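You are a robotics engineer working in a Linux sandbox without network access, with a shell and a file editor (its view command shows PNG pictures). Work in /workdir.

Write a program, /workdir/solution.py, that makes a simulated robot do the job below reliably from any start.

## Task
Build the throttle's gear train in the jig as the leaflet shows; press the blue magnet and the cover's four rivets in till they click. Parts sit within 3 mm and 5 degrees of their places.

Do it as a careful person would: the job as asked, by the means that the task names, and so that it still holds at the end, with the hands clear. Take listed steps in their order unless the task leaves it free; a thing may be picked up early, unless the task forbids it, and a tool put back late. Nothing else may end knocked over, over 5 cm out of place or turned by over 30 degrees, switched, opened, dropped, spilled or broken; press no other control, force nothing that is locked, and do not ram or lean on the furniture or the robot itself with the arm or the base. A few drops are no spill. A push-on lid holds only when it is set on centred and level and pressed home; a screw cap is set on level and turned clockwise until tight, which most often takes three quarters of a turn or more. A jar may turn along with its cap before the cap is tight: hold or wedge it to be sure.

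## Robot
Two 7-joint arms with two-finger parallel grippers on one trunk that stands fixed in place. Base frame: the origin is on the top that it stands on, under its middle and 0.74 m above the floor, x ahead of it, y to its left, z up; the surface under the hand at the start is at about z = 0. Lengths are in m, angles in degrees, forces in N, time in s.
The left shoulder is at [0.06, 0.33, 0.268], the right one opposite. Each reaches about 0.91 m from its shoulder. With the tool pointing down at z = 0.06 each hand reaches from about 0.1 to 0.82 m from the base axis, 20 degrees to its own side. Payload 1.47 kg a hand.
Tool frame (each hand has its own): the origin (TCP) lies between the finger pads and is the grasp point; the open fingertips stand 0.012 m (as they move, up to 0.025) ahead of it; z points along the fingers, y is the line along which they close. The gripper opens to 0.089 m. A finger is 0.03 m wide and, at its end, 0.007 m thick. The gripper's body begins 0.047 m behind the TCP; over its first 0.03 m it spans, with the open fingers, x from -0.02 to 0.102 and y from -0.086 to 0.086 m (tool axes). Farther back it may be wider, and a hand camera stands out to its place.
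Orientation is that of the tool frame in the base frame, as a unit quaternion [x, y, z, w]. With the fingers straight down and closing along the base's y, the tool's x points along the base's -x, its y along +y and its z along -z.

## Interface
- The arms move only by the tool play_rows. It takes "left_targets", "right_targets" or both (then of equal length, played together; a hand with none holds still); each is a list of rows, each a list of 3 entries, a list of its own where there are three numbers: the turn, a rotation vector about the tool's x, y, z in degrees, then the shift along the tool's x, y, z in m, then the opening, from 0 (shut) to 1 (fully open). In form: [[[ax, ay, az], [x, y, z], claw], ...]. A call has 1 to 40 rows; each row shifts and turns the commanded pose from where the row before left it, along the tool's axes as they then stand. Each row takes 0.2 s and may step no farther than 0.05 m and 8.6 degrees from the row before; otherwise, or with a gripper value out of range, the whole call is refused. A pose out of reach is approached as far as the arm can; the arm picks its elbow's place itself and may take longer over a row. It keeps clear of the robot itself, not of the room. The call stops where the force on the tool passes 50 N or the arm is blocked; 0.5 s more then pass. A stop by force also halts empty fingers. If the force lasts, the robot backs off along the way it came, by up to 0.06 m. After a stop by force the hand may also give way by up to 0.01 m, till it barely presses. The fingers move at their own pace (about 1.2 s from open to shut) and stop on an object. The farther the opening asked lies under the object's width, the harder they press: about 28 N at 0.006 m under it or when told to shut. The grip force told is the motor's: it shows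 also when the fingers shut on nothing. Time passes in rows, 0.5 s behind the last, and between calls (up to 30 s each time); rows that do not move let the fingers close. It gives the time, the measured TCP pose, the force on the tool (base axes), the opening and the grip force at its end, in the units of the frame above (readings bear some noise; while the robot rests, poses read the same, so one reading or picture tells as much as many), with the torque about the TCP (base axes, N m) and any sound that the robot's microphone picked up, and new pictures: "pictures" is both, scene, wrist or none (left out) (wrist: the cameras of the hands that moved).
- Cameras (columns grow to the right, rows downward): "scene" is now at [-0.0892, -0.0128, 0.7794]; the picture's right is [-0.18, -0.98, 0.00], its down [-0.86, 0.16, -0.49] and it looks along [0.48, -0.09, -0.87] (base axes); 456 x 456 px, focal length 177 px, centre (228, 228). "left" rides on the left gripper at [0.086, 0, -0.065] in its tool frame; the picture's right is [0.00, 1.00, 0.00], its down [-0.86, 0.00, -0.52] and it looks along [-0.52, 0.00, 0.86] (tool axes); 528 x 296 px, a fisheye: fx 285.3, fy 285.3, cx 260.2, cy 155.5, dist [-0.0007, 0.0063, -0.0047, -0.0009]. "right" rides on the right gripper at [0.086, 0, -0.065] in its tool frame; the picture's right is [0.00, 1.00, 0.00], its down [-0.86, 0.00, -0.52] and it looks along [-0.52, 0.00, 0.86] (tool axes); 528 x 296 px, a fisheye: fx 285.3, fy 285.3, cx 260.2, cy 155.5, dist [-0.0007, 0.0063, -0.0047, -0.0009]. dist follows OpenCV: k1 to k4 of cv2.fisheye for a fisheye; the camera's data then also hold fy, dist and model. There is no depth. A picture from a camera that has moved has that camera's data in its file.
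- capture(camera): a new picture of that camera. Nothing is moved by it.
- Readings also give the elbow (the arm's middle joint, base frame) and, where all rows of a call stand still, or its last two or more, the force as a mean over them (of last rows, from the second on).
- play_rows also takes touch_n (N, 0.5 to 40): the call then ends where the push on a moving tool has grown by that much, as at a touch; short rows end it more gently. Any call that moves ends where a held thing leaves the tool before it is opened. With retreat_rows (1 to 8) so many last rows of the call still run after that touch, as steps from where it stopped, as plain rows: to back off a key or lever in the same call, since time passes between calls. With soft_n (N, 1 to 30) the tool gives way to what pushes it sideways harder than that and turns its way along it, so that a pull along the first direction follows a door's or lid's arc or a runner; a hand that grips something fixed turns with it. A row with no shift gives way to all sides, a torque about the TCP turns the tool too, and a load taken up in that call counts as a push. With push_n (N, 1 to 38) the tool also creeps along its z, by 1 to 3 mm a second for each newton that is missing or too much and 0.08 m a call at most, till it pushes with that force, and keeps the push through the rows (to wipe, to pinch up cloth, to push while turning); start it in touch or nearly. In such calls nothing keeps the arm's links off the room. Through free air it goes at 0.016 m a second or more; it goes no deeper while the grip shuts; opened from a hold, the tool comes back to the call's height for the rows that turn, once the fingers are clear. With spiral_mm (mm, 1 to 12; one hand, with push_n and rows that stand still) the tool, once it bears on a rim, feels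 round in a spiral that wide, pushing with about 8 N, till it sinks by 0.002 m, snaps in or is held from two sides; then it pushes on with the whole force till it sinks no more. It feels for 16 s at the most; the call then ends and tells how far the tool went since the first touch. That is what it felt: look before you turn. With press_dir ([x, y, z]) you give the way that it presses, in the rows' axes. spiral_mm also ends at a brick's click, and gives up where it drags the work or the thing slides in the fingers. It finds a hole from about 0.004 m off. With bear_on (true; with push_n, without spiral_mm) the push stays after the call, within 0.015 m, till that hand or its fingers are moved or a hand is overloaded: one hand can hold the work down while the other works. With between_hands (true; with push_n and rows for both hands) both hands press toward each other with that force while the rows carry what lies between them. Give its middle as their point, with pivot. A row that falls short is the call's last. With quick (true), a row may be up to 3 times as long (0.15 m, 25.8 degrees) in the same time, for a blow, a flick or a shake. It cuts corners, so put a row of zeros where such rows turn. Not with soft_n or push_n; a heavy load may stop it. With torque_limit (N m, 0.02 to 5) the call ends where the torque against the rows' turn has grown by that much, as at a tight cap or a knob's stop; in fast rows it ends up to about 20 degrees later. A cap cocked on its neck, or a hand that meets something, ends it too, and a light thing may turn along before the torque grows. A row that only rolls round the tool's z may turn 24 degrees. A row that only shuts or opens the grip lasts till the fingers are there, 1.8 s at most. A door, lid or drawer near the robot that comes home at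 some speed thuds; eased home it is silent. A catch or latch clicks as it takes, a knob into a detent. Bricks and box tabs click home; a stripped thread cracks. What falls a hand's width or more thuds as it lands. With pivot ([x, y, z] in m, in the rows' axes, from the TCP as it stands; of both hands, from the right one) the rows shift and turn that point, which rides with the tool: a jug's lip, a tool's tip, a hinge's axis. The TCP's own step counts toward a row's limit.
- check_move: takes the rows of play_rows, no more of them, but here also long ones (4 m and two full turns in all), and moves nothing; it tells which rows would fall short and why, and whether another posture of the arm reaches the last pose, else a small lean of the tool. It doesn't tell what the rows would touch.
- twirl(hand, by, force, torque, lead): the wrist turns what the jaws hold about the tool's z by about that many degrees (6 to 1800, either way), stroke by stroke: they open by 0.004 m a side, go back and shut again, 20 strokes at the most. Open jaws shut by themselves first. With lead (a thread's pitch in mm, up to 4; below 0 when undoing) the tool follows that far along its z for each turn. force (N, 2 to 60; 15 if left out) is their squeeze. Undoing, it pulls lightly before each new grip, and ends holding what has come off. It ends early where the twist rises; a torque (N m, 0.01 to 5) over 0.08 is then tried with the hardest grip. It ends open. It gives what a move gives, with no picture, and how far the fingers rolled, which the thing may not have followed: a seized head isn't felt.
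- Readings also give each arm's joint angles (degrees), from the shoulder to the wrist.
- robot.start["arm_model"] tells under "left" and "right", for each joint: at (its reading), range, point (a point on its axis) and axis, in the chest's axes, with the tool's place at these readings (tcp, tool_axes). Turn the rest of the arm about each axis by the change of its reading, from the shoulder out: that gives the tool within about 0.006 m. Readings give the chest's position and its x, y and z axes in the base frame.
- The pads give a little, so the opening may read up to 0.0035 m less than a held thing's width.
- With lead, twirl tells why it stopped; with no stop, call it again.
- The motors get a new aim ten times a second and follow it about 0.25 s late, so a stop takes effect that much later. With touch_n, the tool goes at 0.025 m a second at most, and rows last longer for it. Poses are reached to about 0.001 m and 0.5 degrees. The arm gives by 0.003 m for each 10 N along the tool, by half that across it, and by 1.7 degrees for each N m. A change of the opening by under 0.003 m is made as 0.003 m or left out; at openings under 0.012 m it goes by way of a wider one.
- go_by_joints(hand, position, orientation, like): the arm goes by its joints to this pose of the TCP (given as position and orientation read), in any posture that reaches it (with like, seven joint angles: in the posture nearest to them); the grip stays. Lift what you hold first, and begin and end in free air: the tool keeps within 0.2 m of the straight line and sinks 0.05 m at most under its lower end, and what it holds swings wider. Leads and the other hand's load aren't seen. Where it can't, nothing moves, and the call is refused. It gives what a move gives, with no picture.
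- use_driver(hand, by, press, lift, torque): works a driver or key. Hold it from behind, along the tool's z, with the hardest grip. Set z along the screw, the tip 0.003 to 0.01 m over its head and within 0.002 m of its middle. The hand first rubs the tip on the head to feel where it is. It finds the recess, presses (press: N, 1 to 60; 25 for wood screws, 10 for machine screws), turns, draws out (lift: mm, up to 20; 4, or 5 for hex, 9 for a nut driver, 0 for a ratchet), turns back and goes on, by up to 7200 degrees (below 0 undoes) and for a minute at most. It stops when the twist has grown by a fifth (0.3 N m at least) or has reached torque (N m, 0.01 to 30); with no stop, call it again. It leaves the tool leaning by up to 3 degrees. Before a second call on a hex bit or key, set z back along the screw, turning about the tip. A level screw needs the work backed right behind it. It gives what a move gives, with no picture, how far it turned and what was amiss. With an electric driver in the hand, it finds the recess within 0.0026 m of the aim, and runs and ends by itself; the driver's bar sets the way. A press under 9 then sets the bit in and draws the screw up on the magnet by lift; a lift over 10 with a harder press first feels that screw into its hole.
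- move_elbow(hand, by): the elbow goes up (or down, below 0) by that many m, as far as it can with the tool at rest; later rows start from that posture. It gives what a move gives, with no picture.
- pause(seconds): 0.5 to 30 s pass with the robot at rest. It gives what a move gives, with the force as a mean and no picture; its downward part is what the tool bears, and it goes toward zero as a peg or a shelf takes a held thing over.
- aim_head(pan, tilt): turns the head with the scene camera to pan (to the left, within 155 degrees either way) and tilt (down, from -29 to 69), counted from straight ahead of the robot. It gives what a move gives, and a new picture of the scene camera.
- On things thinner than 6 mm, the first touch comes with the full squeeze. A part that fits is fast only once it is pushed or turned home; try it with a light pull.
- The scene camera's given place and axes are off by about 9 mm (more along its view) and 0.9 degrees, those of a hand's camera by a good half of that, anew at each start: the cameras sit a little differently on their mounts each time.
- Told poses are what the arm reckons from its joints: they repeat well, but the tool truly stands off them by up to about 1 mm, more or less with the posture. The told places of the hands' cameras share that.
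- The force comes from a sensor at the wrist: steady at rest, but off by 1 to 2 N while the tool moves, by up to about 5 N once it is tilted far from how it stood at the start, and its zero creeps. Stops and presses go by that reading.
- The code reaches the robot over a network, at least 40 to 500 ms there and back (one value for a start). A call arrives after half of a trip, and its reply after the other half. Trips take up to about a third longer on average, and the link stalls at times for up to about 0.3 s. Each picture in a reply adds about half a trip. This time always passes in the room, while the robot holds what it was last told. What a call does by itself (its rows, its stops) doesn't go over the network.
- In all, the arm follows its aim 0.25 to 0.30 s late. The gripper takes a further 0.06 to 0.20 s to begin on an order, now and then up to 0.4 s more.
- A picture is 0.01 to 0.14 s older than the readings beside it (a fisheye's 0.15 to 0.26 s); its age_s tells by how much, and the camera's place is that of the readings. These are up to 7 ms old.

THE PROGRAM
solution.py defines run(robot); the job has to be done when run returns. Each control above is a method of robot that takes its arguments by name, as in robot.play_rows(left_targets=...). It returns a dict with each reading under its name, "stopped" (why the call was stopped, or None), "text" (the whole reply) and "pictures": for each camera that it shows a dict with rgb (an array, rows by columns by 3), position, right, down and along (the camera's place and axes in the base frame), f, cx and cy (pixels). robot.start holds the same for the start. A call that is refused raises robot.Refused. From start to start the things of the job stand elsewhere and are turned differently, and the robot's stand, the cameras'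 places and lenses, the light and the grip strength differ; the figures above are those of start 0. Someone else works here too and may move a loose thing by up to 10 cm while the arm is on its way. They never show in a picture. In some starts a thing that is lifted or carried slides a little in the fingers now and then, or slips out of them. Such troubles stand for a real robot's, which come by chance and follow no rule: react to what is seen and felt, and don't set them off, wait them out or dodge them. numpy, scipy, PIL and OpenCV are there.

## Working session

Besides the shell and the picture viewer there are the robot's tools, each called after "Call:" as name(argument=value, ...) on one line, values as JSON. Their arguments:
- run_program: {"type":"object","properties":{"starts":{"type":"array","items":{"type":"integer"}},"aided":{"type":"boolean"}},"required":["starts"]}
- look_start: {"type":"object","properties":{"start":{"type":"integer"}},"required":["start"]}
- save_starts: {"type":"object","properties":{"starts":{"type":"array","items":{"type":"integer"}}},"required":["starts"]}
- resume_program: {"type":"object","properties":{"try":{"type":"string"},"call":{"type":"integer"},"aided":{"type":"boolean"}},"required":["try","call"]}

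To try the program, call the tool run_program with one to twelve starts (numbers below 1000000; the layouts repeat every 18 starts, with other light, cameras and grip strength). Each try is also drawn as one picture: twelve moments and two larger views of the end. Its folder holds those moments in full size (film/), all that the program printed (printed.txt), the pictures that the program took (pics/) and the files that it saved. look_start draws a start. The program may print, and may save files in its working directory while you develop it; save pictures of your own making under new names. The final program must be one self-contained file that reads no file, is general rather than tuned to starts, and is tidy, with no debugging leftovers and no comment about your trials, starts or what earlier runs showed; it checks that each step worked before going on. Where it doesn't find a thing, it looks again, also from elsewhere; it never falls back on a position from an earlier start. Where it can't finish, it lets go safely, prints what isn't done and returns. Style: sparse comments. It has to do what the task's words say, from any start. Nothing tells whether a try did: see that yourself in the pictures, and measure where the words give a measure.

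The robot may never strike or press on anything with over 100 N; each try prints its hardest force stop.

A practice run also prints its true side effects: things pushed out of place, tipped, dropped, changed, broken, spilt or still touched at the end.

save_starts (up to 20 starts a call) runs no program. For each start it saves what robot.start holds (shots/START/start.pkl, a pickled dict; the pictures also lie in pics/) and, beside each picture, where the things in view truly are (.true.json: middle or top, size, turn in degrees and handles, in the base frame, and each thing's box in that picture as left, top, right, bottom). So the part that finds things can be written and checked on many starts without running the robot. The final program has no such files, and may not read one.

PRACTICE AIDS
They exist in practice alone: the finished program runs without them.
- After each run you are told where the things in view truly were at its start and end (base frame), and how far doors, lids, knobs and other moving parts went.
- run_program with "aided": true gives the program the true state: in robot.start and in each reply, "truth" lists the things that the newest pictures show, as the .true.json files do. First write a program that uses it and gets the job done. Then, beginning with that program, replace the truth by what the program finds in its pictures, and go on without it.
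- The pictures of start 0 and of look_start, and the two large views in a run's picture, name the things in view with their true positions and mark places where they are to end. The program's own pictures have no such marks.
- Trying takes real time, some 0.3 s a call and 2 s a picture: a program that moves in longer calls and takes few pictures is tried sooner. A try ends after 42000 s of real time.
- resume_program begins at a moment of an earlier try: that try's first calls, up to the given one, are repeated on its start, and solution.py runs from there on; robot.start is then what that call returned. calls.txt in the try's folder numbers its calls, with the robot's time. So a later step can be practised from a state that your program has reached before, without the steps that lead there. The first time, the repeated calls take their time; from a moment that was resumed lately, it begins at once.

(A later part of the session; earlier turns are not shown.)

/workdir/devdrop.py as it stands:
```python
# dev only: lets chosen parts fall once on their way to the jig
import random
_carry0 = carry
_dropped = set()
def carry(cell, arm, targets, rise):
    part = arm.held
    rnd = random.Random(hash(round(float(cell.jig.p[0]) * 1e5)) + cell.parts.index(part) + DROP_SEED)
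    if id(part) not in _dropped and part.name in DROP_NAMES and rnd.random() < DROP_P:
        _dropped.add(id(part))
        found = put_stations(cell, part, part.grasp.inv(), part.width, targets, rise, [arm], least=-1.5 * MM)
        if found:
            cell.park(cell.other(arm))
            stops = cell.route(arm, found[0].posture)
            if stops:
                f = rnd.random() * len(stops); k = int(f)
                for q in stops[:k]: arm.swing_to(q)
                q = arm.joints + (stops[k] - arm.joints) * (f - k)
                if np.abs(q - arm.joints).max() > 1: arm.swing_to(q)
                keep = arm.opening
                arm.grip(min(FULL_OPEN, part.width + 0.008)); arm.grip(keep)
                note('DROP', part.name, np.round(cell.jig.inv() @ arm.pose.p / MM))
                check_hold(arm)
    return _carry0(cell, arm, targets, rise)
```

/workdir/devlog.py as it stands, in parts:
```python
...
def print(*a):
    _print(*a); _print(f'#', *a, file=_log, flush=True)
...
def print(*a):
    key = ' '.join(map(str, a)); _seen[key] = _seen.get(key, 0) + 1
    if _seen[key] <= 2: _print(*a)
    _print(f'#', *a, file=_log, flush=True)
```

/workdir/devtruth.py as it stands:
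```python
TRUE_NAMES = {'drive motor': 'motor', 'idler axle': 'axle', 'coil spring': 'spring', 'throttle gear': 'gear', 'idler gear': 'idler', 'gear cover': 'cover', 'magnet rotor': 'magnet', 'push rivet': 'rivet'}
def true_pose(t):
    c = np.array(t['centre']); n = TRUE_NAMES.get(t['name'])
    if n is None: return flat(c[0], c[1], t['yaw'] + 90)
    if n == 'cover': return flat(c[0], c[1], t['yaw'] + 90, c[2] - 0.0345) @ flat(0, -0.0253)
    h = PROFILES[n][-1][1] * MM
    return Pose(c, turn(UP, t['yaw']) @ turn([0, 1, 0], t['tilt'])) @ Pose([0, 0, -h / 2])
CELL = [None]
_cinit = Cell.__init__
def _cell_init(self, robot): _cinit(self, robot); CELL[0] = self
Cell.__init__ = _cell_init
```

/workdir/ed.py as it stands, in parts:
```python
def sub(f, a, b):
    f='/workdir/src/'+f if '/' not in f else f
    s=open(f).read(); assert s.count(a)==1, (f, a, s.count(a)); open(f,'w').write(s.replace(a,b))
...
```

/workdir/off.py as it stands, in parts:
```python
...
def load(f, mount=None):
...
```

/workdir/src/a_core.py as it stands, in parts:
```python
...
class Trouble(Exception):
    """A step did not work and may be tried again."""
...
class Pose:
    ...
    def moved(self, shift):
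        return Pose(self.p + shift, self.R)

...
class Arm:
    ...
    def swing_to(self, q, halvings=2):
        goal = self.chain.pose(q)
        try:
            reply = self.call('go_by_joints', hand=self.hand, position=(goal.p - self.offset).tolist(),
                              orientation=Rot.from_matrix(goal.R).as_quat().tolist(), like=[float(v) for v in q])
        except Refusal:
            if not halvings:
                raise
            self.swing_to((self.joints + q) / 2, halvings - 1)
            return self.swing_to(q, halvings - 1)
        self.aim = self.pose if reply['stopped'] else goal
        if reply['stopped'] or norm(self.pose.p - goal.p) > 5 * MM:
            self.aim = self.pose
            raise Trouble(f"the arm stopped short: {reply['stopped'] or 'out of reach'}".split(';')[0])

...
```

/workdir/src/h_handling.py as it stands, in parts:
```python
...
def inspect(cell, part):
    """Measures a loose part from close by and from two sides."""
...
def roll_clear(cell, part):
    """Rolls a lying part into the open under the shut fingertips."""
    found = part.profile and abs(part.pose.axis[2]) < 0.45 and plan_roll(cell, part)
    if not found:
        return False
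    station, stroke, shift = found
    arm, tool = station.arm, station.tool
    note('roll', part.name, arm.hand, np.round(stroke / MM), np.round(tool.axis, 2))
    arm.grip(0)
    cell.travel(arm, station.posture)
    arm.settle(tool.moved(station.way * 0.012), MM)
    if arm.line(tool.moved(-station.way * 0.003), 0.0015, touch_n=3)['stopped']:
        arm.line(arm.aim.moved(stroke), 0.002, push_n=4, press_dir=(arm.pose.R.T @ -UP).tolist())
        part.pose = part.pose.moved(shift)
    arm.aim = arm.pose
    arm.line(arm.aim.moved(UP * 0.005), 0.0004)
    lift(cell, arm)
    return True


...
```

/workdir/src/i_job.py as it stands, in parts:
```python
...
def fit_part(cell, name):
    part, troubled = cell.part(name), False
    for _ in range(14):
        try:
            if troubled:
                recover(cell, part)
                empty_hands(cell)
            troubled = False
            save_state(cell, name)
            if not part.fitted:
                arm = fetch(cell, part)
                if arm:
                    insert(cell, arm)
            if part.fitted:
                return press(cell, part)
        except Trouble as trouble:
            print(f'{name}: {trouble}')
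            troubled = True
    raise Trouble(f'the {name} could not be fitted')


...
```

```bash
cd /workdir && awk '/^243 /{f=1} /^258 /{f=0} f' runs/042_start1025/log.txt | cut -c1-220 | grep -v "look<look<"; echo; awk '/^352 /{f=1} /^370 /{f=0} f' runs/042_start1025/log.txt | cut -c1-220| grep -v "look<look<"; echo;  awk '/^385 /{f=1} /^462 /{f=0} f' runs/042_start1033/log.txt | grep "^#" | cut -c1-200
```

```text
243 t469.4 c47 r422 r swing_to<follow<park<travel   p [479.5, -31.8, 349.7] F [0.5, -0.2, 0.6] w 0.0 g 22.7 J[33  3 -2 96 10 77 56] 
244 t471.7 c47 r424 r swing_to<follow<park<travel   p [259.7, -330.1, 347.9] F [0.5, -0.2, -0.1] w 0.0 g 22.5 J[  0 -55   0 138   0  96   0] 
245 t474.1 c47 r425 r swing_to<follow<park<travel   p [195.0, -564.3, 347.8] F [0.4, -0.2, -0.2] w 0.0 g 23.2 J[-58 -40  -1 132  -1  89   1] 
246 t476.1 c47 r426 l swing_to<follow<travel<take   p [347.9, 380.9, 88.1] F [-0.4, 0.2, 0.6] w 24.5 g 0.0 J[-10 -20   0 163   0  37  -6] 
# hover idler 0.99 0.81 [-1.42 -0.17  0.  ] err [-1.6  0.5 -0.5] tilt 0/0 yaw 4/-111.0 True
248 t477.7 c47 r428 l line<settle<take<fetch 1  p [346.0, 381.3, 79.2] F [-0.3, 0.3, 0.8] w 24.5 g 0.1  
249 t480.3 c47 r430 l line<take<fetch<fit_part 9 {'touch_n': 6} p [346.1, 381.3, 43.7] F [-0.5, 0.0, 0.6] w 24.5 g 0.0  
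250 t482.0 c47 r432 l grip<take<fetch<fit_part 1  p [346.3, 381.3, 43.9] F [-0.4, 0.2, 0.8] w 13.9 g 17.3  
# gripped v_251_see_gripped idler 0.94 0.35 [-0.4  0.   0. ] TRUE [ 1.6  0.4 -0.5] tilt 0/0
252 t484.5 c47 r435 l line<lift<take<fetch 9 {'touch_n': 10} p [346.4, 381.3, 76.9] F [-0.6, 0.2, 0.3] w 7.1 g 0.1  stopped in row 7 (left hand): the held thing left the tool; the commanded pose is now the measured one
# idler: the idler is not between the fingers
253 t486.2 c47 r436 l grip<recover<fit_part<run 1  p [346.4, 381.3, 76.8] F [-0.5, 0.1, 0.4] w 19.2 g 0.1  
# STATE 253 idler
254 t488.6 c47 r438 l swing_to<follow<travel<look_at   p [311.7, 361.6, 280.2] F [-0.6, -0.1, -0.4] w 19.2 g 0.0 J[  4 -75   2 167 -17  64  40] 
256 t491.6 c48 r441 l swing_to<follow<travel<look_at   p [362.9, 374.4, 94.1] F [-0.6, -0.1, 0.8] w 19.2 g 0.1 J[ -6 -22   1 165 -17  32  69] 

353 t668.6 c59 r601 l swing_to<follow<travel<look_at   p [148.7, 20.4, 86.6] F [-0.4, 0.4, 0.6] w 0.0 g 22.4 J[ 26 -12  45 151  20  47  26] 
# inspect rivet 0.96 err [-1.1  0.3 -0. ] tilt 90/90 yaw -121/58.0
# relay rivet left (14, 7) 8.9 48 [ 0.29 -0.1   0.01] 90
355 t679.1 c68 r617 l grip<take<lay_anew<fetch 1  p [148.6, 20.5, 86.6] F [-0.5, 0.3, 0.6] w 26.0 g 0.0  
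356 t682.6 c68 r619 l swing_to<follow<travel<take   p [142.8, 39.6, 85.7] F [-0.2, 0.4, 0.7] w 26.0 g 0.0 J[ 34 -27  41 165  45  37 -83] 
357 t683.8 c68 r620 l swing_to<follow<travel<take   p [129.7, 17.6, 74.9] F [0.1, 0.5, 0.8] w 26.0 g 0.1 J[ 37 -20  42 164  51  30 -88] 
# hover rivet 0.98 1.0 [0.31 0.39 0.  ] err [-0.8  0.7 -0. ] tilt 90/90 yaw -122/58.0 True
359 t685.4 c68 r622 l line<settle<take<lay_anew 1  p [129.2, 18.3, 65.1] F [0.0, 0.5, 0.8] w 26.0 g 0.1  
360 t688.0 c68 r623 l line<take<lay_anew<fetch 9 {'touch_n': 6} p [129.1, 18.0, 29.8] F [0.0, 0.5, 0.9] w 26.0 g 0.0  
361 t689.7 c68 r625 l grip<take<lay_anew<fetch 1  p [129.2, 18.2, 29.8] F [0.1, 0.4, 0.9] w 13.9 g 18.3  
# gripped v_362_see_gripped rivet 0.92 0.66 [ 0.3 -0.   0.1] TRUE [ 0.7 -0.6  0.1] tilt 90/90
363 t692.9 c68 r628 l line<lift<take<lay_anew 9 {'touch_n': 10} p [129.4, 18.1, 74.8] F [0.0, 0.4, 0.5] w 5.9 g 0.0  stopped in row 9 (left hand): the held thing left the tool; the commanded pose is now the measured one
# rivet: the rivet is not between the fingers
364 t694.3 c68 r629 l grip<recover<fit_part<run 1  p [129.5, 18.1, 74.7] F [-0.1, 0.3, 0.5] w 18.0 g 0.0  
# STATE 364 rivet
365 t696.7 c69 r632 l swing_to<follow<travel<look_at   p [171.1, 49.1, 280.0] F [0.2, 0.5, 0.9] w 18.0 g 0.0 J[  45  -33    1  141   31   81 -112] 
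367 t699.4 c69 r635 l swing_to<follow<travel<look_at   p [140.8, 2.2, 76.9] F [0.5, 0.5, 1.1] w 18.0 g 0.0 J[  18   -8   44  154   55   47 -133] 
369 t702.0 c70 r638 l swing_to<follow<travel<look_at   p [141.2, 2.0, 132.0] F [0.1, 0.5, 0.9] w 18.0 g 0.1 J[  15  -21   43  152   54   61 -129] 

# press end [ 0.4  0.1 -0.2] [-1.7 -2.9 11.3] 1
# pressed [([-72.9, 15.0, 7.0], 90, 155.0), ([43.0, 62.3, 102.0], 0, -15.0), ([162.2, -62.5, 7.0], 90, 64.0)]
# STATE 387 rivet
# inspect rivet 0.95 err [-0.5  0.1 -0. ] tilt 90/90 yaw -115/155.0
# roll rivet right [-14.   7.  -2.] [ 0.24 -0.11 -0.97]
# STATE 400 rivet
# inspect rivet 0.97 err [ 0.1  0.1 -0. ] tilt 90/90 yaw -115/155.0
# roll rivet left [-14.   7.  -2.] [ 0.23 -0.11 -0.97]
# STATE 419 rivet
# inspect rivet 0.96 err [-1.   1.5 -0. ] tilt 90/90 yaw -115/156.0
# roll rivet right [-25.  12.  -4.] [-0.01 -0.55 -0.84]
# STATE 437 rivet
# inspect rivet 0.96 err [-0.3  0.3 -0. ] tilt 90/90 yaw -115/156.0
# roll rivet right [-25.  12.  -4.] [-0.01 -0.55 -0.84]
# STATE 449 rivet
# inspect rivet 0.95 err [-0.8  0.7 -0. ] tilt 90/90 yaw -115/-24.0
# relay rivet right (6, 6) 13.0 48 [0.2  0.15 0.01] 90
# hover rivet 0.95 0.92 [0.69 0.32 0.  ] err [-0.1  1.  -0. ] tilt 90/90 yaw -115/-24.0 True
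```

```bash
cd /workdir && awk '/^392 /{f=1} /^452 /{f=0} f' runs/042_start1033/log.txt | grep -v "look<look<" | cut -c1-230 | grep -v "look_at\|<park"; python3 - <<'E'
import sys; sys.argv=['x']
from off import *
for f in sorted(glob.glob('runs/042_start1033/v_*inspect.pkl')):
    k=int(f.split('v_')[1][:3])
    if 385<k<460:
        v=load(f); print(k,[t['centre'] for t in v.truth if t['name']=='push rivet' and abs(t['centre'][0]-0.18)<0.04 and t['centre'][2]<0.02])
E
grep -c "# roll" runs/0[2-4]*/log.txt | grep -v ":0"
```

```text
# inspect rivet 0.95 err [-0.5  0.1 -0. ] tilt 90/90 yaw -115/155.0
# roll rivet right [-14.   7.  -2.] [ 0.24 -0.11 -0.97]
394 t682.9 c122 r731 r grip<roll_clear<fetch<fit_part 1  p [174.5, -30.2, 86.3] F [-0.6, -0.2, 0.7] w 0.0 g 22.6  
395 t684.4 c122 r732 r swing_to<follow<travel<roll_clear   p [174.2, -38.1, 81.3] F [-0.5, 0.1, 0.1] w 0.0 g 22.7 J[ 34 -17  44 158  -5  37 -49] 
396 t685.4 c122 r733 r line<settle<roll_clear<fetch 2  p [174.8, -37.4, 48.7] F [0.0, 0.2, -0.1] w 0.0 g 23.0  
397 t688.2 c122 r735 r line<roll_clear<fetch<fit_part 10 {'touch_n': 3} p [174.4, -37.2, 35.5] F [-0.2, 0.1, 0.7] w 0.0 g 22.9  stopped in row 10 (right hand): TOUCH
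398 t690.5 c122 r737 r line<roll_clear<fetch<fit_part 8 {'push_n': 4, 'press_dir': [0.23, -0.11, 0.97]} p [159.1, -30.5, 33.4] F [-1.1, -0.4, 3.3] w 0.0 g 22.2  
399 t693.7 c122 r740 r line<roll_clear<fetch<fit_part 13  p [159.0, -31.0, 38.3] F [-0.5, 0.0, 0.2] w 0.0 g 22.5  
400 t696.2 c122 r742 r line<lift<roll_clear<fetch 9 {'touch_n': 10} p [160.2, -31.2, 83.2] F [-0.4, 0.0, -0.2] w 0.0 g 23.0  
# STATE 400 rivet
# inspect rivet 0.97 err [ 0.1  0.1 -0. ] tilt 90/90 yaw -115/155.0
# roll rivet left [-14.   7.  -2.] [ 0.23 -0.11 -0.97]
406 t733.3 c165 r833 l grip<roll_clear<fetch<fit_part 1  p [195.3, 564.1, 347.4] F [0.6, 0.1, 0.0] w 0.0 g 22.6  
410 t742.1 c167 r842 l swing_to<follow<travel<roll_clear   p [196.0, 564.5, 373.1] F [0.4, 0.3, 0.0] w 0.0 g 23.1 J[-56 -39  -2 127  -2  92   2] 
411 t743.7 c167 r843 l swing_to<follow<travel<roll_clear   p [407.0, 272.2, 273.3] F [0.5, 0.3, 0.3] w 0.0 g 22.7 J[-13 -18  20 125   5  81  20] 
412 t746.2 c167 r845 l swing_to<follow<travel<roll_clear   p [140.5, -62.3, 171.0] F [0.4, 0.1, 0.0] w 0.0 g 22.8 J[ 27   4  44 122  12  71  36] 
413 t748.1 c167 r846 l swing_to<follow<travel<roll_clear   p [139.0, -62.7, 81.2] F [0.4, 0.1, 0.3] w 0.0 g 23.0 J[ 30  15  42 128   5  56  40] 
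414 t749.6 c167 r847 l swing_to<follow<travel<roll_clear   p [171.0, -39.4, 82.7] F [0.6, 0.1, 0.3] w 0.0 g 22.6 J[ 33  -7  44 153 -18  24  44] 
415 t750.6 c167 r848 l line<settle<roll_clear<fetch 2  p [170.9, -39.5, 50.3] F [0.4, 0.3, 0.4] w 0.0 g 22.6  
416 t753.6 c167 r851 l line<roll_clear<fetch<fit_part 11 {'touch_n': 3} p [171.5, -39.4, 37.2] F [0.3, 0.4, 0.4] w 0.0 g 22.6  stopped in row 11 (left hand): TOUCH
417 t755.8 c167 r853 l line<roll_clear<fetch<fit_part 8 {'push_n': 4, 'press_dir': [-0.23, 0.11, 0.97]} p [157.0, -33.1, 34.9] F [-0.4, -0.1, 3.2] w 0.0 g 22.4  
418 t759.0 c167 r856 l line<roll_clear<fetch<fit_part 13  p [157.0, -32.7, 39.1] F [0.4, 0.1, 0.1] w 0.0 g 22.6  
419 t761.5 c167 r858 l line<lift<roll_clear<fetch 9 {'touch_n': 10} p [156.6, -33.1, 83.8] F [0.5, 0.2, -0.2] w 0.0 g 22.7  
# STATE 419 rivet
# inspect rivet 0.96 err [-1.   1.5 -0. ] tilt 90/90 yaw -115/156.0
# roll rivet right [-25.  12.  -4.] [-0.01 -0.55 -0.84]
427 t803.9 c210 r937 r grip<roll_clear<fetch<fit_part 1  p [195.0, -563.5, 347.8] F [-0.3, -0.1, 0.0] w 0.0 g 22.5  
431 t813.7 c211 r946 r swing_to<follow<travel<roll_clear   p [364.8, -311.9, 261.4] F [0.2, -0.1, 0.3] w 0.0 g 22.9 J[-14 -19  22 128  -5  88 -35] 
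432 t816.3 c211 r948 r swing_to<follow<travel<roll_clear   p [167.4, -30.4, 172.6] F [0.3, -0.2, 0.3] w 0.0 g 22.8 J[ 23   3  54 124  -9  87 -71] 
433 t817.3 c211 r949 r swing_to<follow<travel<roll_clear   p [166.7, -30.1, 82.7] F [0.0, -0.4, 0.6] w 0.0 g 22.3 J[ 32  16  45 129 -17  74 -62] 
434 t818.4 c211 r949 r line<settle<roll_clear<fetch 2  p [167.4, -29.6, 50.1] F [0.1, -0.5, 0.7] w 0.0 g 22.8  
435 t821.2 c211 r951 r line<roll_clear<fetch<fit_part 11 {'touch_n': 3} p [167.4, -29.5, 35.6] F [-0.4, -0.8, 2.9] w 0.0 g 23.3  
436 t824.4 c211 r954 r line<roll_clear<fetch<fit_part 13  p [167.5, -29.4, 40.0] F [-0.2, -0.2, 0.5] w 0.0 g 22.3  
437 t826.9 c211 r956 r line<lift<roll_clear<fetch 9 {'touch_n': 10} p [166.9, -29.7, 84.6] F [-0.4, -0.2, 0.6] w 0.0 g 22.3  
# STATE 437 rivet
# inspect rivet 0.96 err [-0.3  0.3 -0. ] tilt 90/90 yaw -115/156.0
# roll rivet right [-25.  12.  -4.] [-0.01 -0.55 -0.84]
443 t865.1 c252 r1027 r grip<roll_clear<fetch<fit_part 1  p [166.5, -19.2, 86.5] F [0.1, -0.1, 0.1] w 0.0 g 22.7  
444 t866.5 c252 r1028 r swing_to<follow<travel<roll_clear   p [167.9, -31.2, 83.3] F [0.0, -0.1, 0.7] w 0.0 g 23.0 J[ 33  15  44 129 -17  74 -63] 
445 t867.6 c252 r1029 r line<settle<roll_clear<fetch 2  p [168.4, -31.3, 49.5] F [-0.2, -0.1, 0.5] w 0.0 g 22.9  
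446 t870.4 c252 r1031 r line<roll_clear<fetch<fit_part 10 {'touch_n': 3} p [168.3, -31.4, 35.9] F [0.0, -0.6, 1.7] w 0.0 g 22.5  stopped in row 10 (right hand): TOUCH
447 t873.9 c252 r1034 r line<roll_clear<fetch<fit_part 14 {'push_n': 4, 'press_dir': [0.26, 0.48, 0.83]} p [142.5, -19.7, 32.3] F [-0.7, -1.3, 3.4] w 0.0 g 22.0  
448 t877.1 c252 r1037 r line<roll_clear<fetch<fit_part 13  p [142.8, -20.0, 36.6] F [0.0, -0.3, 0.2] w 0.0 g 22.5  
449 t879.7 c252 r1039 r line<lift<roll_clear<fetch 9 {'touch_n': 10} p [142.9, -20.2, 81.4] F [0.1, -0.3, 0.3] w 0.0 g 22.6  
# STATE 449 rivet
390 [[0.187, -0.038, 0.007]]
393 [[0.187, -0.038, 0.007]]
402 [[0.18, -0.036, 0.007]]
405 [[0.18, -0.036, 0.007]]
421 [[0.174, -0.033, 0.007]]
426 [[0.174, -0.033, 0.007]]
440 [[0.174, -0.033, 0.007]]
442 [[0.174, -0.033, 0.007]]
452 [[0.161, -0.027, 0.007]]
454 [[0.161, -0.027, 0.007]]
runs/028_start7/log.txt:1
runs/029_start7/log.txt:4
runs/030_start43/log.txt:3
runs/032_start28/log.txt:12
runs/032_start30/log.txt:13
runs/032_start35/log.txt:1
runs/033_start30/log.txt:1
runs/042_start1033/log.txt:4
```

```bash
cd /workdir && python3 - <<'E'
from ed import *
sub('h_handling.py', "tool.moved(-station.way * 0.003), 0.0015", "tool.moved(-station.way * 0.006), 0.0015")
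sub('i_job.py', "for _ in range(14):", "for _ in range(20):")
sub('a_core.py', """raise Trouble(f"the arm stopped short: {reply['stopped'] or 'out of reach'}".split(';')[0])""", """raise Trouble((reply['stopped'] or 'the arm did not get there').split(';')[0])""")
E
cat /tmp/dropcfg.py; cat > /tmp/dropcfg.py <<'E'
DROP_SEED=11; DROP_P=0.55; DROP_NAMES=('motor','axle','spring','gear','magnet','idler','cover','rivet')
E
./build.sh devlog.py devtruth.py devstate.py /tmp/dropcfg.py devdrop.py; pkill -f t45.py; grep -cE "FAIL" /tmp/t45.log; wc -l /tmp/t45.log
```

```text
DROP_SEED, DROP_P, DROP_NAMES = 0, 0.6, ('motor','axle','spring','gear','magnet','idler','cover','rivet')
1
55 /tmp/t45.log
```

Call:
run_program(starts=[1000,1003,1050,1018,1014,1043], aided=true)

```text
start 1000: the program ran to its end; ended at 1464 s after 665 calls; force stops 0; side effects: none; picture: runs/043_start1000/film.png
truly, at the start (base frame, m): drive motor middle [0.286, 0.098, 0.032], turned -94.0 degrees; idler axle middle [0.145, 0.138, 0.029], turned -45.0 degrees; coil spring middle [0.398, -0.025, 0.006], turned -32.0 degrees; throttle gear middle [0.177, 0.303, 0.008], turned -136.0 degrees; idler gear middle [0.109, -0.004, 0.014], turned 8.0 degrees; gear cover middle [0.54, -0.205, 0.035], turned 133.0 degrees; magnet rotor middle [0.235, 0.012, 0.007], turned 13.0 degrees; push rivet middle [0.168, -0.138, 0.007], turned -152.0 degrees; push rivet middle [0.458, -0.041, 0.007], turned -93.0 degrees; push rivet middle [0.375, -0.479, 0.007], turned -16.0 degrees; push rivet middle [0.461, -0.15, 0.007], turned 35.0 degrees; gear train leaflet middle [0.593, 0.045, 0.133], turned -48.0 degrees
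truly, at the end (base frame, m): drive motor middle [0.319, -0.092, 0.074], turned -140.0 degrees; idler axle middle [0.341, -0.093, 0.084], turned 38.0 degrees; coil spring middle [0.27, 0.148, 0.006], turned -30.0 degrees; throttle gear middle [0.511, -0.238, 0.008], turned -24.0 degrees; idler gear middle [0.329, 0.059, 0.014], turned 99.0 degrees; gear cover middle [0.33, 0.27, 0.035], turned 30.0 degrees; magnet rotor middle [0.235, 0.012, 0.007], turned 13.0 degrees; push rivet middle [0.168, -0.138, 0.007], turned -152.0 degrees; push rivet middle [0.458, -0.041, 0.007], turned -93.0 degrees; push rivet middle [0.375, -0.479, 0.007], turned -16.0 degrees; push rivet middle [0.461, -0.15, 0.007], turned 35.0 degrees
axle: the axle is not between the fingers
axle: the axle is not in its place
looking: a move was refused: it found no way there; nothing moved
looking: no free way for the arm
axle: the axle is nowhere to be seen
looking: no free way for the arm
axle: the axle is nowhere to be seen
axle: the idler is not between the fingers
axle: the gear is not between the fingers
axle: the axle is not between the fingers
axle: the axle has moved
axle: the axle is no longer where it was
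axle: the spring is not between the fingers
axle: no grip was found for the axle
axle: no grip was found for the axle
Stopped, as the axle could not be fitted. Not fitted: axle, spring, gear, magnet, idler, cover, rivet, rivet, rivet, rivet.

start 1003: the program ran to its end; ended at 962 s after 407 calls; force stops 0; side effects: none; picture: runs/043_start1003/film.png
truly, at the start (base frame, m): drive motor middle [0.467, 0.273, 0.032], turned 16.0 degrees; idler axle middle [0.4, 0.345, 0.029], turned -90.0 degrees; coil spring middle [0.206, 0.163, 0.006], turned -76.0 degrees; throttle gear middle [0.301, 0.267, 0.008], turned -63.0 degrees; idler gear middle [0.312, 0.252, 0.02], turned 122.0 degrees; gear cover middle [0.448, -0.122, 0.035], turned 20.0 degrees; magnet rotor middle [0.165, -0.053, 0.007], turned -86.0 degrees; push rivet middle [0.277, 0.046, 0.007], turned -128.0 degrees; push rivet middle [0.259, -0.383, 0.007], turned -31.0 degrees; push rivet middle [0.387, -0.297, 0.007], turned 11.0 degrees; push rivet middle [0.501, -0.248, 0.007], turned 110.0 degrees; gear train leaflet middle [0.662, 0.115, 0.133], turned -86.0 degrees
truly, at the end (base frame, m): drive motor middle [0.36, 0.059, 0.074], turned -65.0 degrees; idler axle middle [0.398, 0.104, 0.035], turned -145.0 degrees; coil spring middle [0.206, 0.163, 0.006], turned -76.0 degrees; throttle gear middle [0.301, 0.267, 0.008], turned -63.0 degrees; idler gear middle [0.481, 0.18, 0.014], turned 148.0 degrees; gear cover middle [0.448, -0.122, 0.035], turned 20.0 degrees; push rivet middle [0.259, -0.383, 0.007], turned -31.0 degrees; push rivet middle [0.387, -0.297, 0.007], turned 11.0 degrees; push rivet middle [0.501, -0.248, 0.007], turned 110.0 degrees
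axle: the axle is not between the fingers
axle: the axle could not be measured
axle: the axle could not be measured
axle: the axle is nowhere to be seen
axle: no grip was found for the axle
axle: no grip was found for the axle
Stopped, as the axle could not be fitted. Not fitted: axle, spring, gear, magnet, idler, cover, rivet, rivet, rivet, rivet.

start 1050: the program ran to its end; ended at 1962 s after 631 calls; force stops 0; side effects: none; picture: runs/043_start1050/film.png
truly, at the start (base frame, m): drive motor middle [0.304, 0.415, 0.032], turned 172.0 degrees; idler axle middle [0.4, 0.345, 0.029], turned -90.0 degrees; coil spring middle [0.321, 0.266, 0.006], turned -63.0 degrees; throttle gear middle [0.231, 0.226, 0.008], turned 176.0 degrees; idler gear middle [0.184, 0.094, 0.014], turned -130.0 degrees; gear cover middle [0.397, -0.183, 0.035], turned -70.0 degrees; magnet rotor middle [0.35, 0.127, 0.007], turned -92.0 degrees; push rivet middle [0.389, 0.177, 0.007], turned 165.0 degrees; push rivet middle [0.24, -0.348, 0.007], turned -145.0 degrees; push rivet middle [0.246, 0.027, 0.007], turned 30.0 degrees; push rivet middle [0.328, -0.296, 0.007], turned -129.0 degrees; gear train leaflet middle [0.641, 0.115, 0.133], turned -101.0 degrees
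truly, at the end (base frame, m): gear cover middle [0.36, 0.023, 0.113], turned -90.0 degrees; push rivet middle [0.412, -0.003, 0.102], turned 64.0 degrees; push rivet middle [0.24, -0.348, 0.007], turned -145.0 degrees; push rivet middle [0.317, 0.059, 0.102], turned -134.0 degrees; push rivet middle [0.405, 0.206, 0.013], turned -161.0 degrees
motor: the motor is not between the fingers
axle: the axle is not between the fingers
the rivet is no longer where it was
spring: the spring is not between the fingers
gear: the gear is not between the fingers
magnet: the magnet is not between the fingers
idler: the idler is not between the fingers
rivet: the rivet is not between the fingers
rivet: the rivet is not between the fingers
rivet: the rivet is not in its place
rivet: no grip was found for the rivet
rivet: no grip was found for the rivet
Stopped, as the rivet could not be fitted. Not fitted: rivet, rivet.

start 1018: the program ran to its end; ended at 1343 s after 723 calls; force stops 0; side effects: none; picture: runs/043_start1018/film.png
truly, at the start (base frame, m): drive motor middle [0.286, 0.098, 0.032], turned -94.0 degrees; idler axle middle [0.145, 0.138, 0.029], turned -45.0 degrees; coil spring middle [0.398, -0.025, 0.006], turned -32.0 degrees; throttle gear middle [0.177, 0.303, 0.008], turned -136.0 degrees; idler gear middle [0.109, -0.004, 0.014], turned 8.0 degrees; gear cover middle [0.54, -0.205, 0.035], turned 133.0 degrees; magnet rotor middle [0.235, 0.012, 0.007], turned 13.0 degrees; push rivet middle [0.168, -0.138, 0.007], turned -152.0 degrees; push rivet middle [0.458, -0.041, 0.007], turned -93.0 degrees; push rivet middle [0.375, -0.479, 0.007], turned -16.0 degrees; push rivet middle [0.461, -0.15, 0.007], turned 35.0 degrees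; gear train leaflet middle [0.593, 0.045, 0.133], turned -48.0 degrees
truly, at the end (base frame, m): gear cover middle [0.345, -0.118, 0.113], turned -45.0 degrees; push rivet middle [0.349, -0.062, 0.102], turned -14.0 degrees; push rivet middle [0.4, -0.1, 0.102], turned -119.0 degrees; push rivet middle [0.288, -0.123, 0.102], turned -113.0 degrees; push rivet middle [0.326, -0.173, 0.102], turned -73.0 degrees
motor: the motor is not between the fingers
axle: the axle is not between the fingers
spring: the spring is not between the fingers
gear: the gear is not between the fingers
idler: the idler is not between the fingers
cover: the cover is not between the fingers
cover: the cover stands too high
rivet: the rivet is not between the fingers
rivet: the rivet is not between the fingers
The gear train is built; the magnet and all four rivets clicked.

start 1014: the program ran to its end; ended at 2151 s after 817 calls; force stops 37, the hardest at 77 N; side effects: gear motor on the floor; picture: runs/043_start1014/film.png
truly, at the start (base frame, m): drive motor middle [0.304, 0.415, 0.032], turned 172.0 degrees; idler axle middle [0.4, 0.345, 0.029], turned -90.0 degrees; coil spring middle [0.321, 0.266, 0.006], turned -63.0 degrees; throttle gear middle [0.231, 0.226, 0.008], turned 176.0 degrees; idler gear middle [0.184, 0.094, 0.014], turned -130.0 degrees; gear cover middle [0.397, -0.183, 0.035], turned -70.0 degrees; magnet rotor middle [0.35, 0.127, 0.007], turned -92.0 degrees; push rivet middle [0.389, 0.177, 0.007], turned 165.0 degrees; push rivet middle [0.24, -0.348, 0.007], turned -145.0 degrees; push rivet middle [0.246, 0.027, 0.007], turned 30.0 degrees; push rivet middle [0.328, -0.296, 0.007], turned -129.0 degrees; gear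 train leaflet middle [0.641, 0.115, 0.133], turned -101.0 degrees
truly, at the end (base frame, m): coil spring middle [0.321, 0.266, 0.006], turned -63.0 degrees; throttle gear middle [0.231, 0.226, 0.008], turned 176.0 degrees; idler gear middle [0.184, 0.094, 0.014], turned -130.0 degrees; gear cover middle [0.397, -0.183, 0.035], turned -70.0 degrees; magnet rotor middle [0.51, -0.149, 0.007], turned -98.0 degrees; push rivet middle [0.389, 0.177, 0.007], turned 165.0 degrees; push rivet middle [0.24, -0.348, 0.007], turned -145.0 degrees; push rivet middle [0.246, 0.027, 0.007], turned 30.0 degrees; push rivet middle [0.328, -0.296, 0.007], turned -129.0 degrees
ings are from after the stop)
looking: stopped (right hand): the force on the tool passed its limit at 53 N (the readings are from after the stop)
looking: stopped (right hand): the force on the tool passed its limit at 54 N (the readings are from after the stop)
looking: stopped (right hand): the force on the tool passed its limit at 68 N (the readings are from after the stop)
looking: stopped (right hand): the force on the tool passed its limit at 69 N (the readings are from after the stop)
looking: stopped (right hand): the force on the tool passed its limit at 51 N (the readings are from after the stop)
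motor: no grip was found for the motor
motor: the motor is not between the fingers
motor: the motor stands too high
the gear is no longer where it was
looking: the arm did not get there
looking: stopped (left hand): the force on the tool passed its limit at 52 N (the readings are from after the stop)
looking: stopped (left hand): the force on the tool passed its limit at 50 N (the readings are from after the stop)
looking: stopped (left hand): the force on the tool passed its limit at 57 N (the readings are from after the stop)
looking: stopped (left hand): the held thing left the tool
looking: stopped (left hand): the force on the tool passed its limit at 57 N (the readings are from after the stop)
looking: stopped (left hand): the force on the tool passed its limit at 55 N (the readings are from after the stop)
looking: stopped (left hand): the force on the tool passed its limit at 56 N (the readings are from after the stop)
looking: stopped (left hand): the force on the tool passed its limit at 55 N (the readings are from after the stop)
looking: stopped (left hand): the force on the tool passed its limit at 56 N (the readings are from after the stop)
looking: stopped (left hand): the force on the tool passed its limit at 50 N (the readings are from after the stop)
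looking: stopped (left hand): the force on the tool passed its limit at 63 N (the readings are from after the stop)
looking: stopped (left hand): the force on the tool passed its limit at 66 N (the readings are from after the stop)
looking: stopped (left hand): the force on the tool passed its limit at 63 N (the readings are from after the stop)
looking: stopped (left hand): the force on the tool passed its limit at 77 N (the readings are from after the stop)
Stopped, as the motor could not be fitted. Not fitted: motor, axle, spring, gear, magnet, idler, cover, rivet, rivet, rivet, rivet.

start 1043: the program ran to its end; ended at 1020 s after 481 calls; force stops 0; side effects: none; picture: runs/043_start1043/film.png
truly, at the start (base frame, m): drive motor middle [0.143, 0.185, 0.032], turned 35.0 degrees; idler axle middle [0.3, 0.445, 0.029], turned -90.0 degrees; coil spring middle [0.106, -0.025, 0.006], turned -157.0 degrees; throttle gear middle [0.167, 0.404, 0.008], turned -85.0 degrees; idler gear middle [0.348, 0.381, 0.014], turned -111.0 degrees; gear cover middle [0.409, -0.176, 0.035], turned -44.0 degrees; magnet rotor middle [0.086, 0.057, 0.007], turned -34.0 degrees; push rivet middle [0.072, 0.162, 0.007], turned -12.0 degrees; push rivet middle [0.278, -0.172, 0.007], turned 18.0 degrees; push rivet middle [0.137, 0.028, 0.007], turned 58.0 degrees; push rivet middle [0.333, -0.041, 0.007], turned 173.0 degrees; gear train leaflet middle [0.544, 0.152, 0.133], turned -87.0 degrees
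truly, at the end (base frame, m): drive motor middle [0.26, 0.159, 0.074], turned 31.0 degrees; idler axle middle [0.261, 0.207, 0.015], turned -101.0 degrees; coil spring middle [0.106, -0.025, 0.006], turned -157.0 degrees; throttle gear middle [0.167, 0.404, 0.008], turned -85.0 degrees; idler gear middle [0.271, -0.09, 0.014], turned 176.0 degrees; gear cover middle [0.409, -0.176, 0.035], turned -44.0 degrees; push rivet middle [0.278, -0.172, 0.007], turned 18.0 degrees; push rivet middle [0.333, -0.041, 0.007], turned 173.0 degrees
motor: the motor is not between the fingers
axle: the axle is not between the fingers
axle: the axle is not in its place
axle: the axle is not between the fingers
axle: the axle is not in its place
axle: no grip was found for the axle
axle: no grip was found for the axle
axle: the axle could not be measured
axle: the axle could not be measured
Stopped, as the axle could not be fitted. Not fitted: axle, spring, gear, magnet, idler, cover, rivet, rivet, rivet, rivet.
```

```bash
cd /workdir && ls && wc -l src/*.py
```

```text
__pycache__
base.py
build.sh
cam.py
dev.sh
devdrop.py
devlog.py
devone.py
devresume.py
devstate.py
devtruth.py
ed.py
ex1.py
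ex2.py
ex3.py
ex4.py
ex5.py
ex6.py
ex7.py
ex8.py
final.py
kin.py
lg.sh
mont.py
off.py
pics
runs
shots
sm.py
solution.py
src
start0
t1.py
t10.py
t11.py
t12.py
t13.py
t14.py
t15.py
t16.py
t17.py
t18.py
t19.py
t2.py
t20.py
t21.py
t22.py
t23.py
t24.py
t25.py
t26.py
t27.py
t28.py
t29.py
t3.py
t31.py
t32.py
t33.py
t34.py
t35.py
t36.py
t37.py
t38.py
t39.py
t4.py
t40.py
t41.py
t42.py
t43.py
t44.py
t45.py
t46.py
t47.py
t5.py
t6.py
t7.py
t8.py
t9.py
tr.py
v
   457 src/a_core.py
   282 src/b_cell.py
   183 src/c_jig.py
   140 src/d_parts.py
   206 src/e_vision.py
   164 src/f_survey.py
   199 src/g_grips.py
   401 src/h_handling.py
   181 src/i_job.py
  2213 total
```

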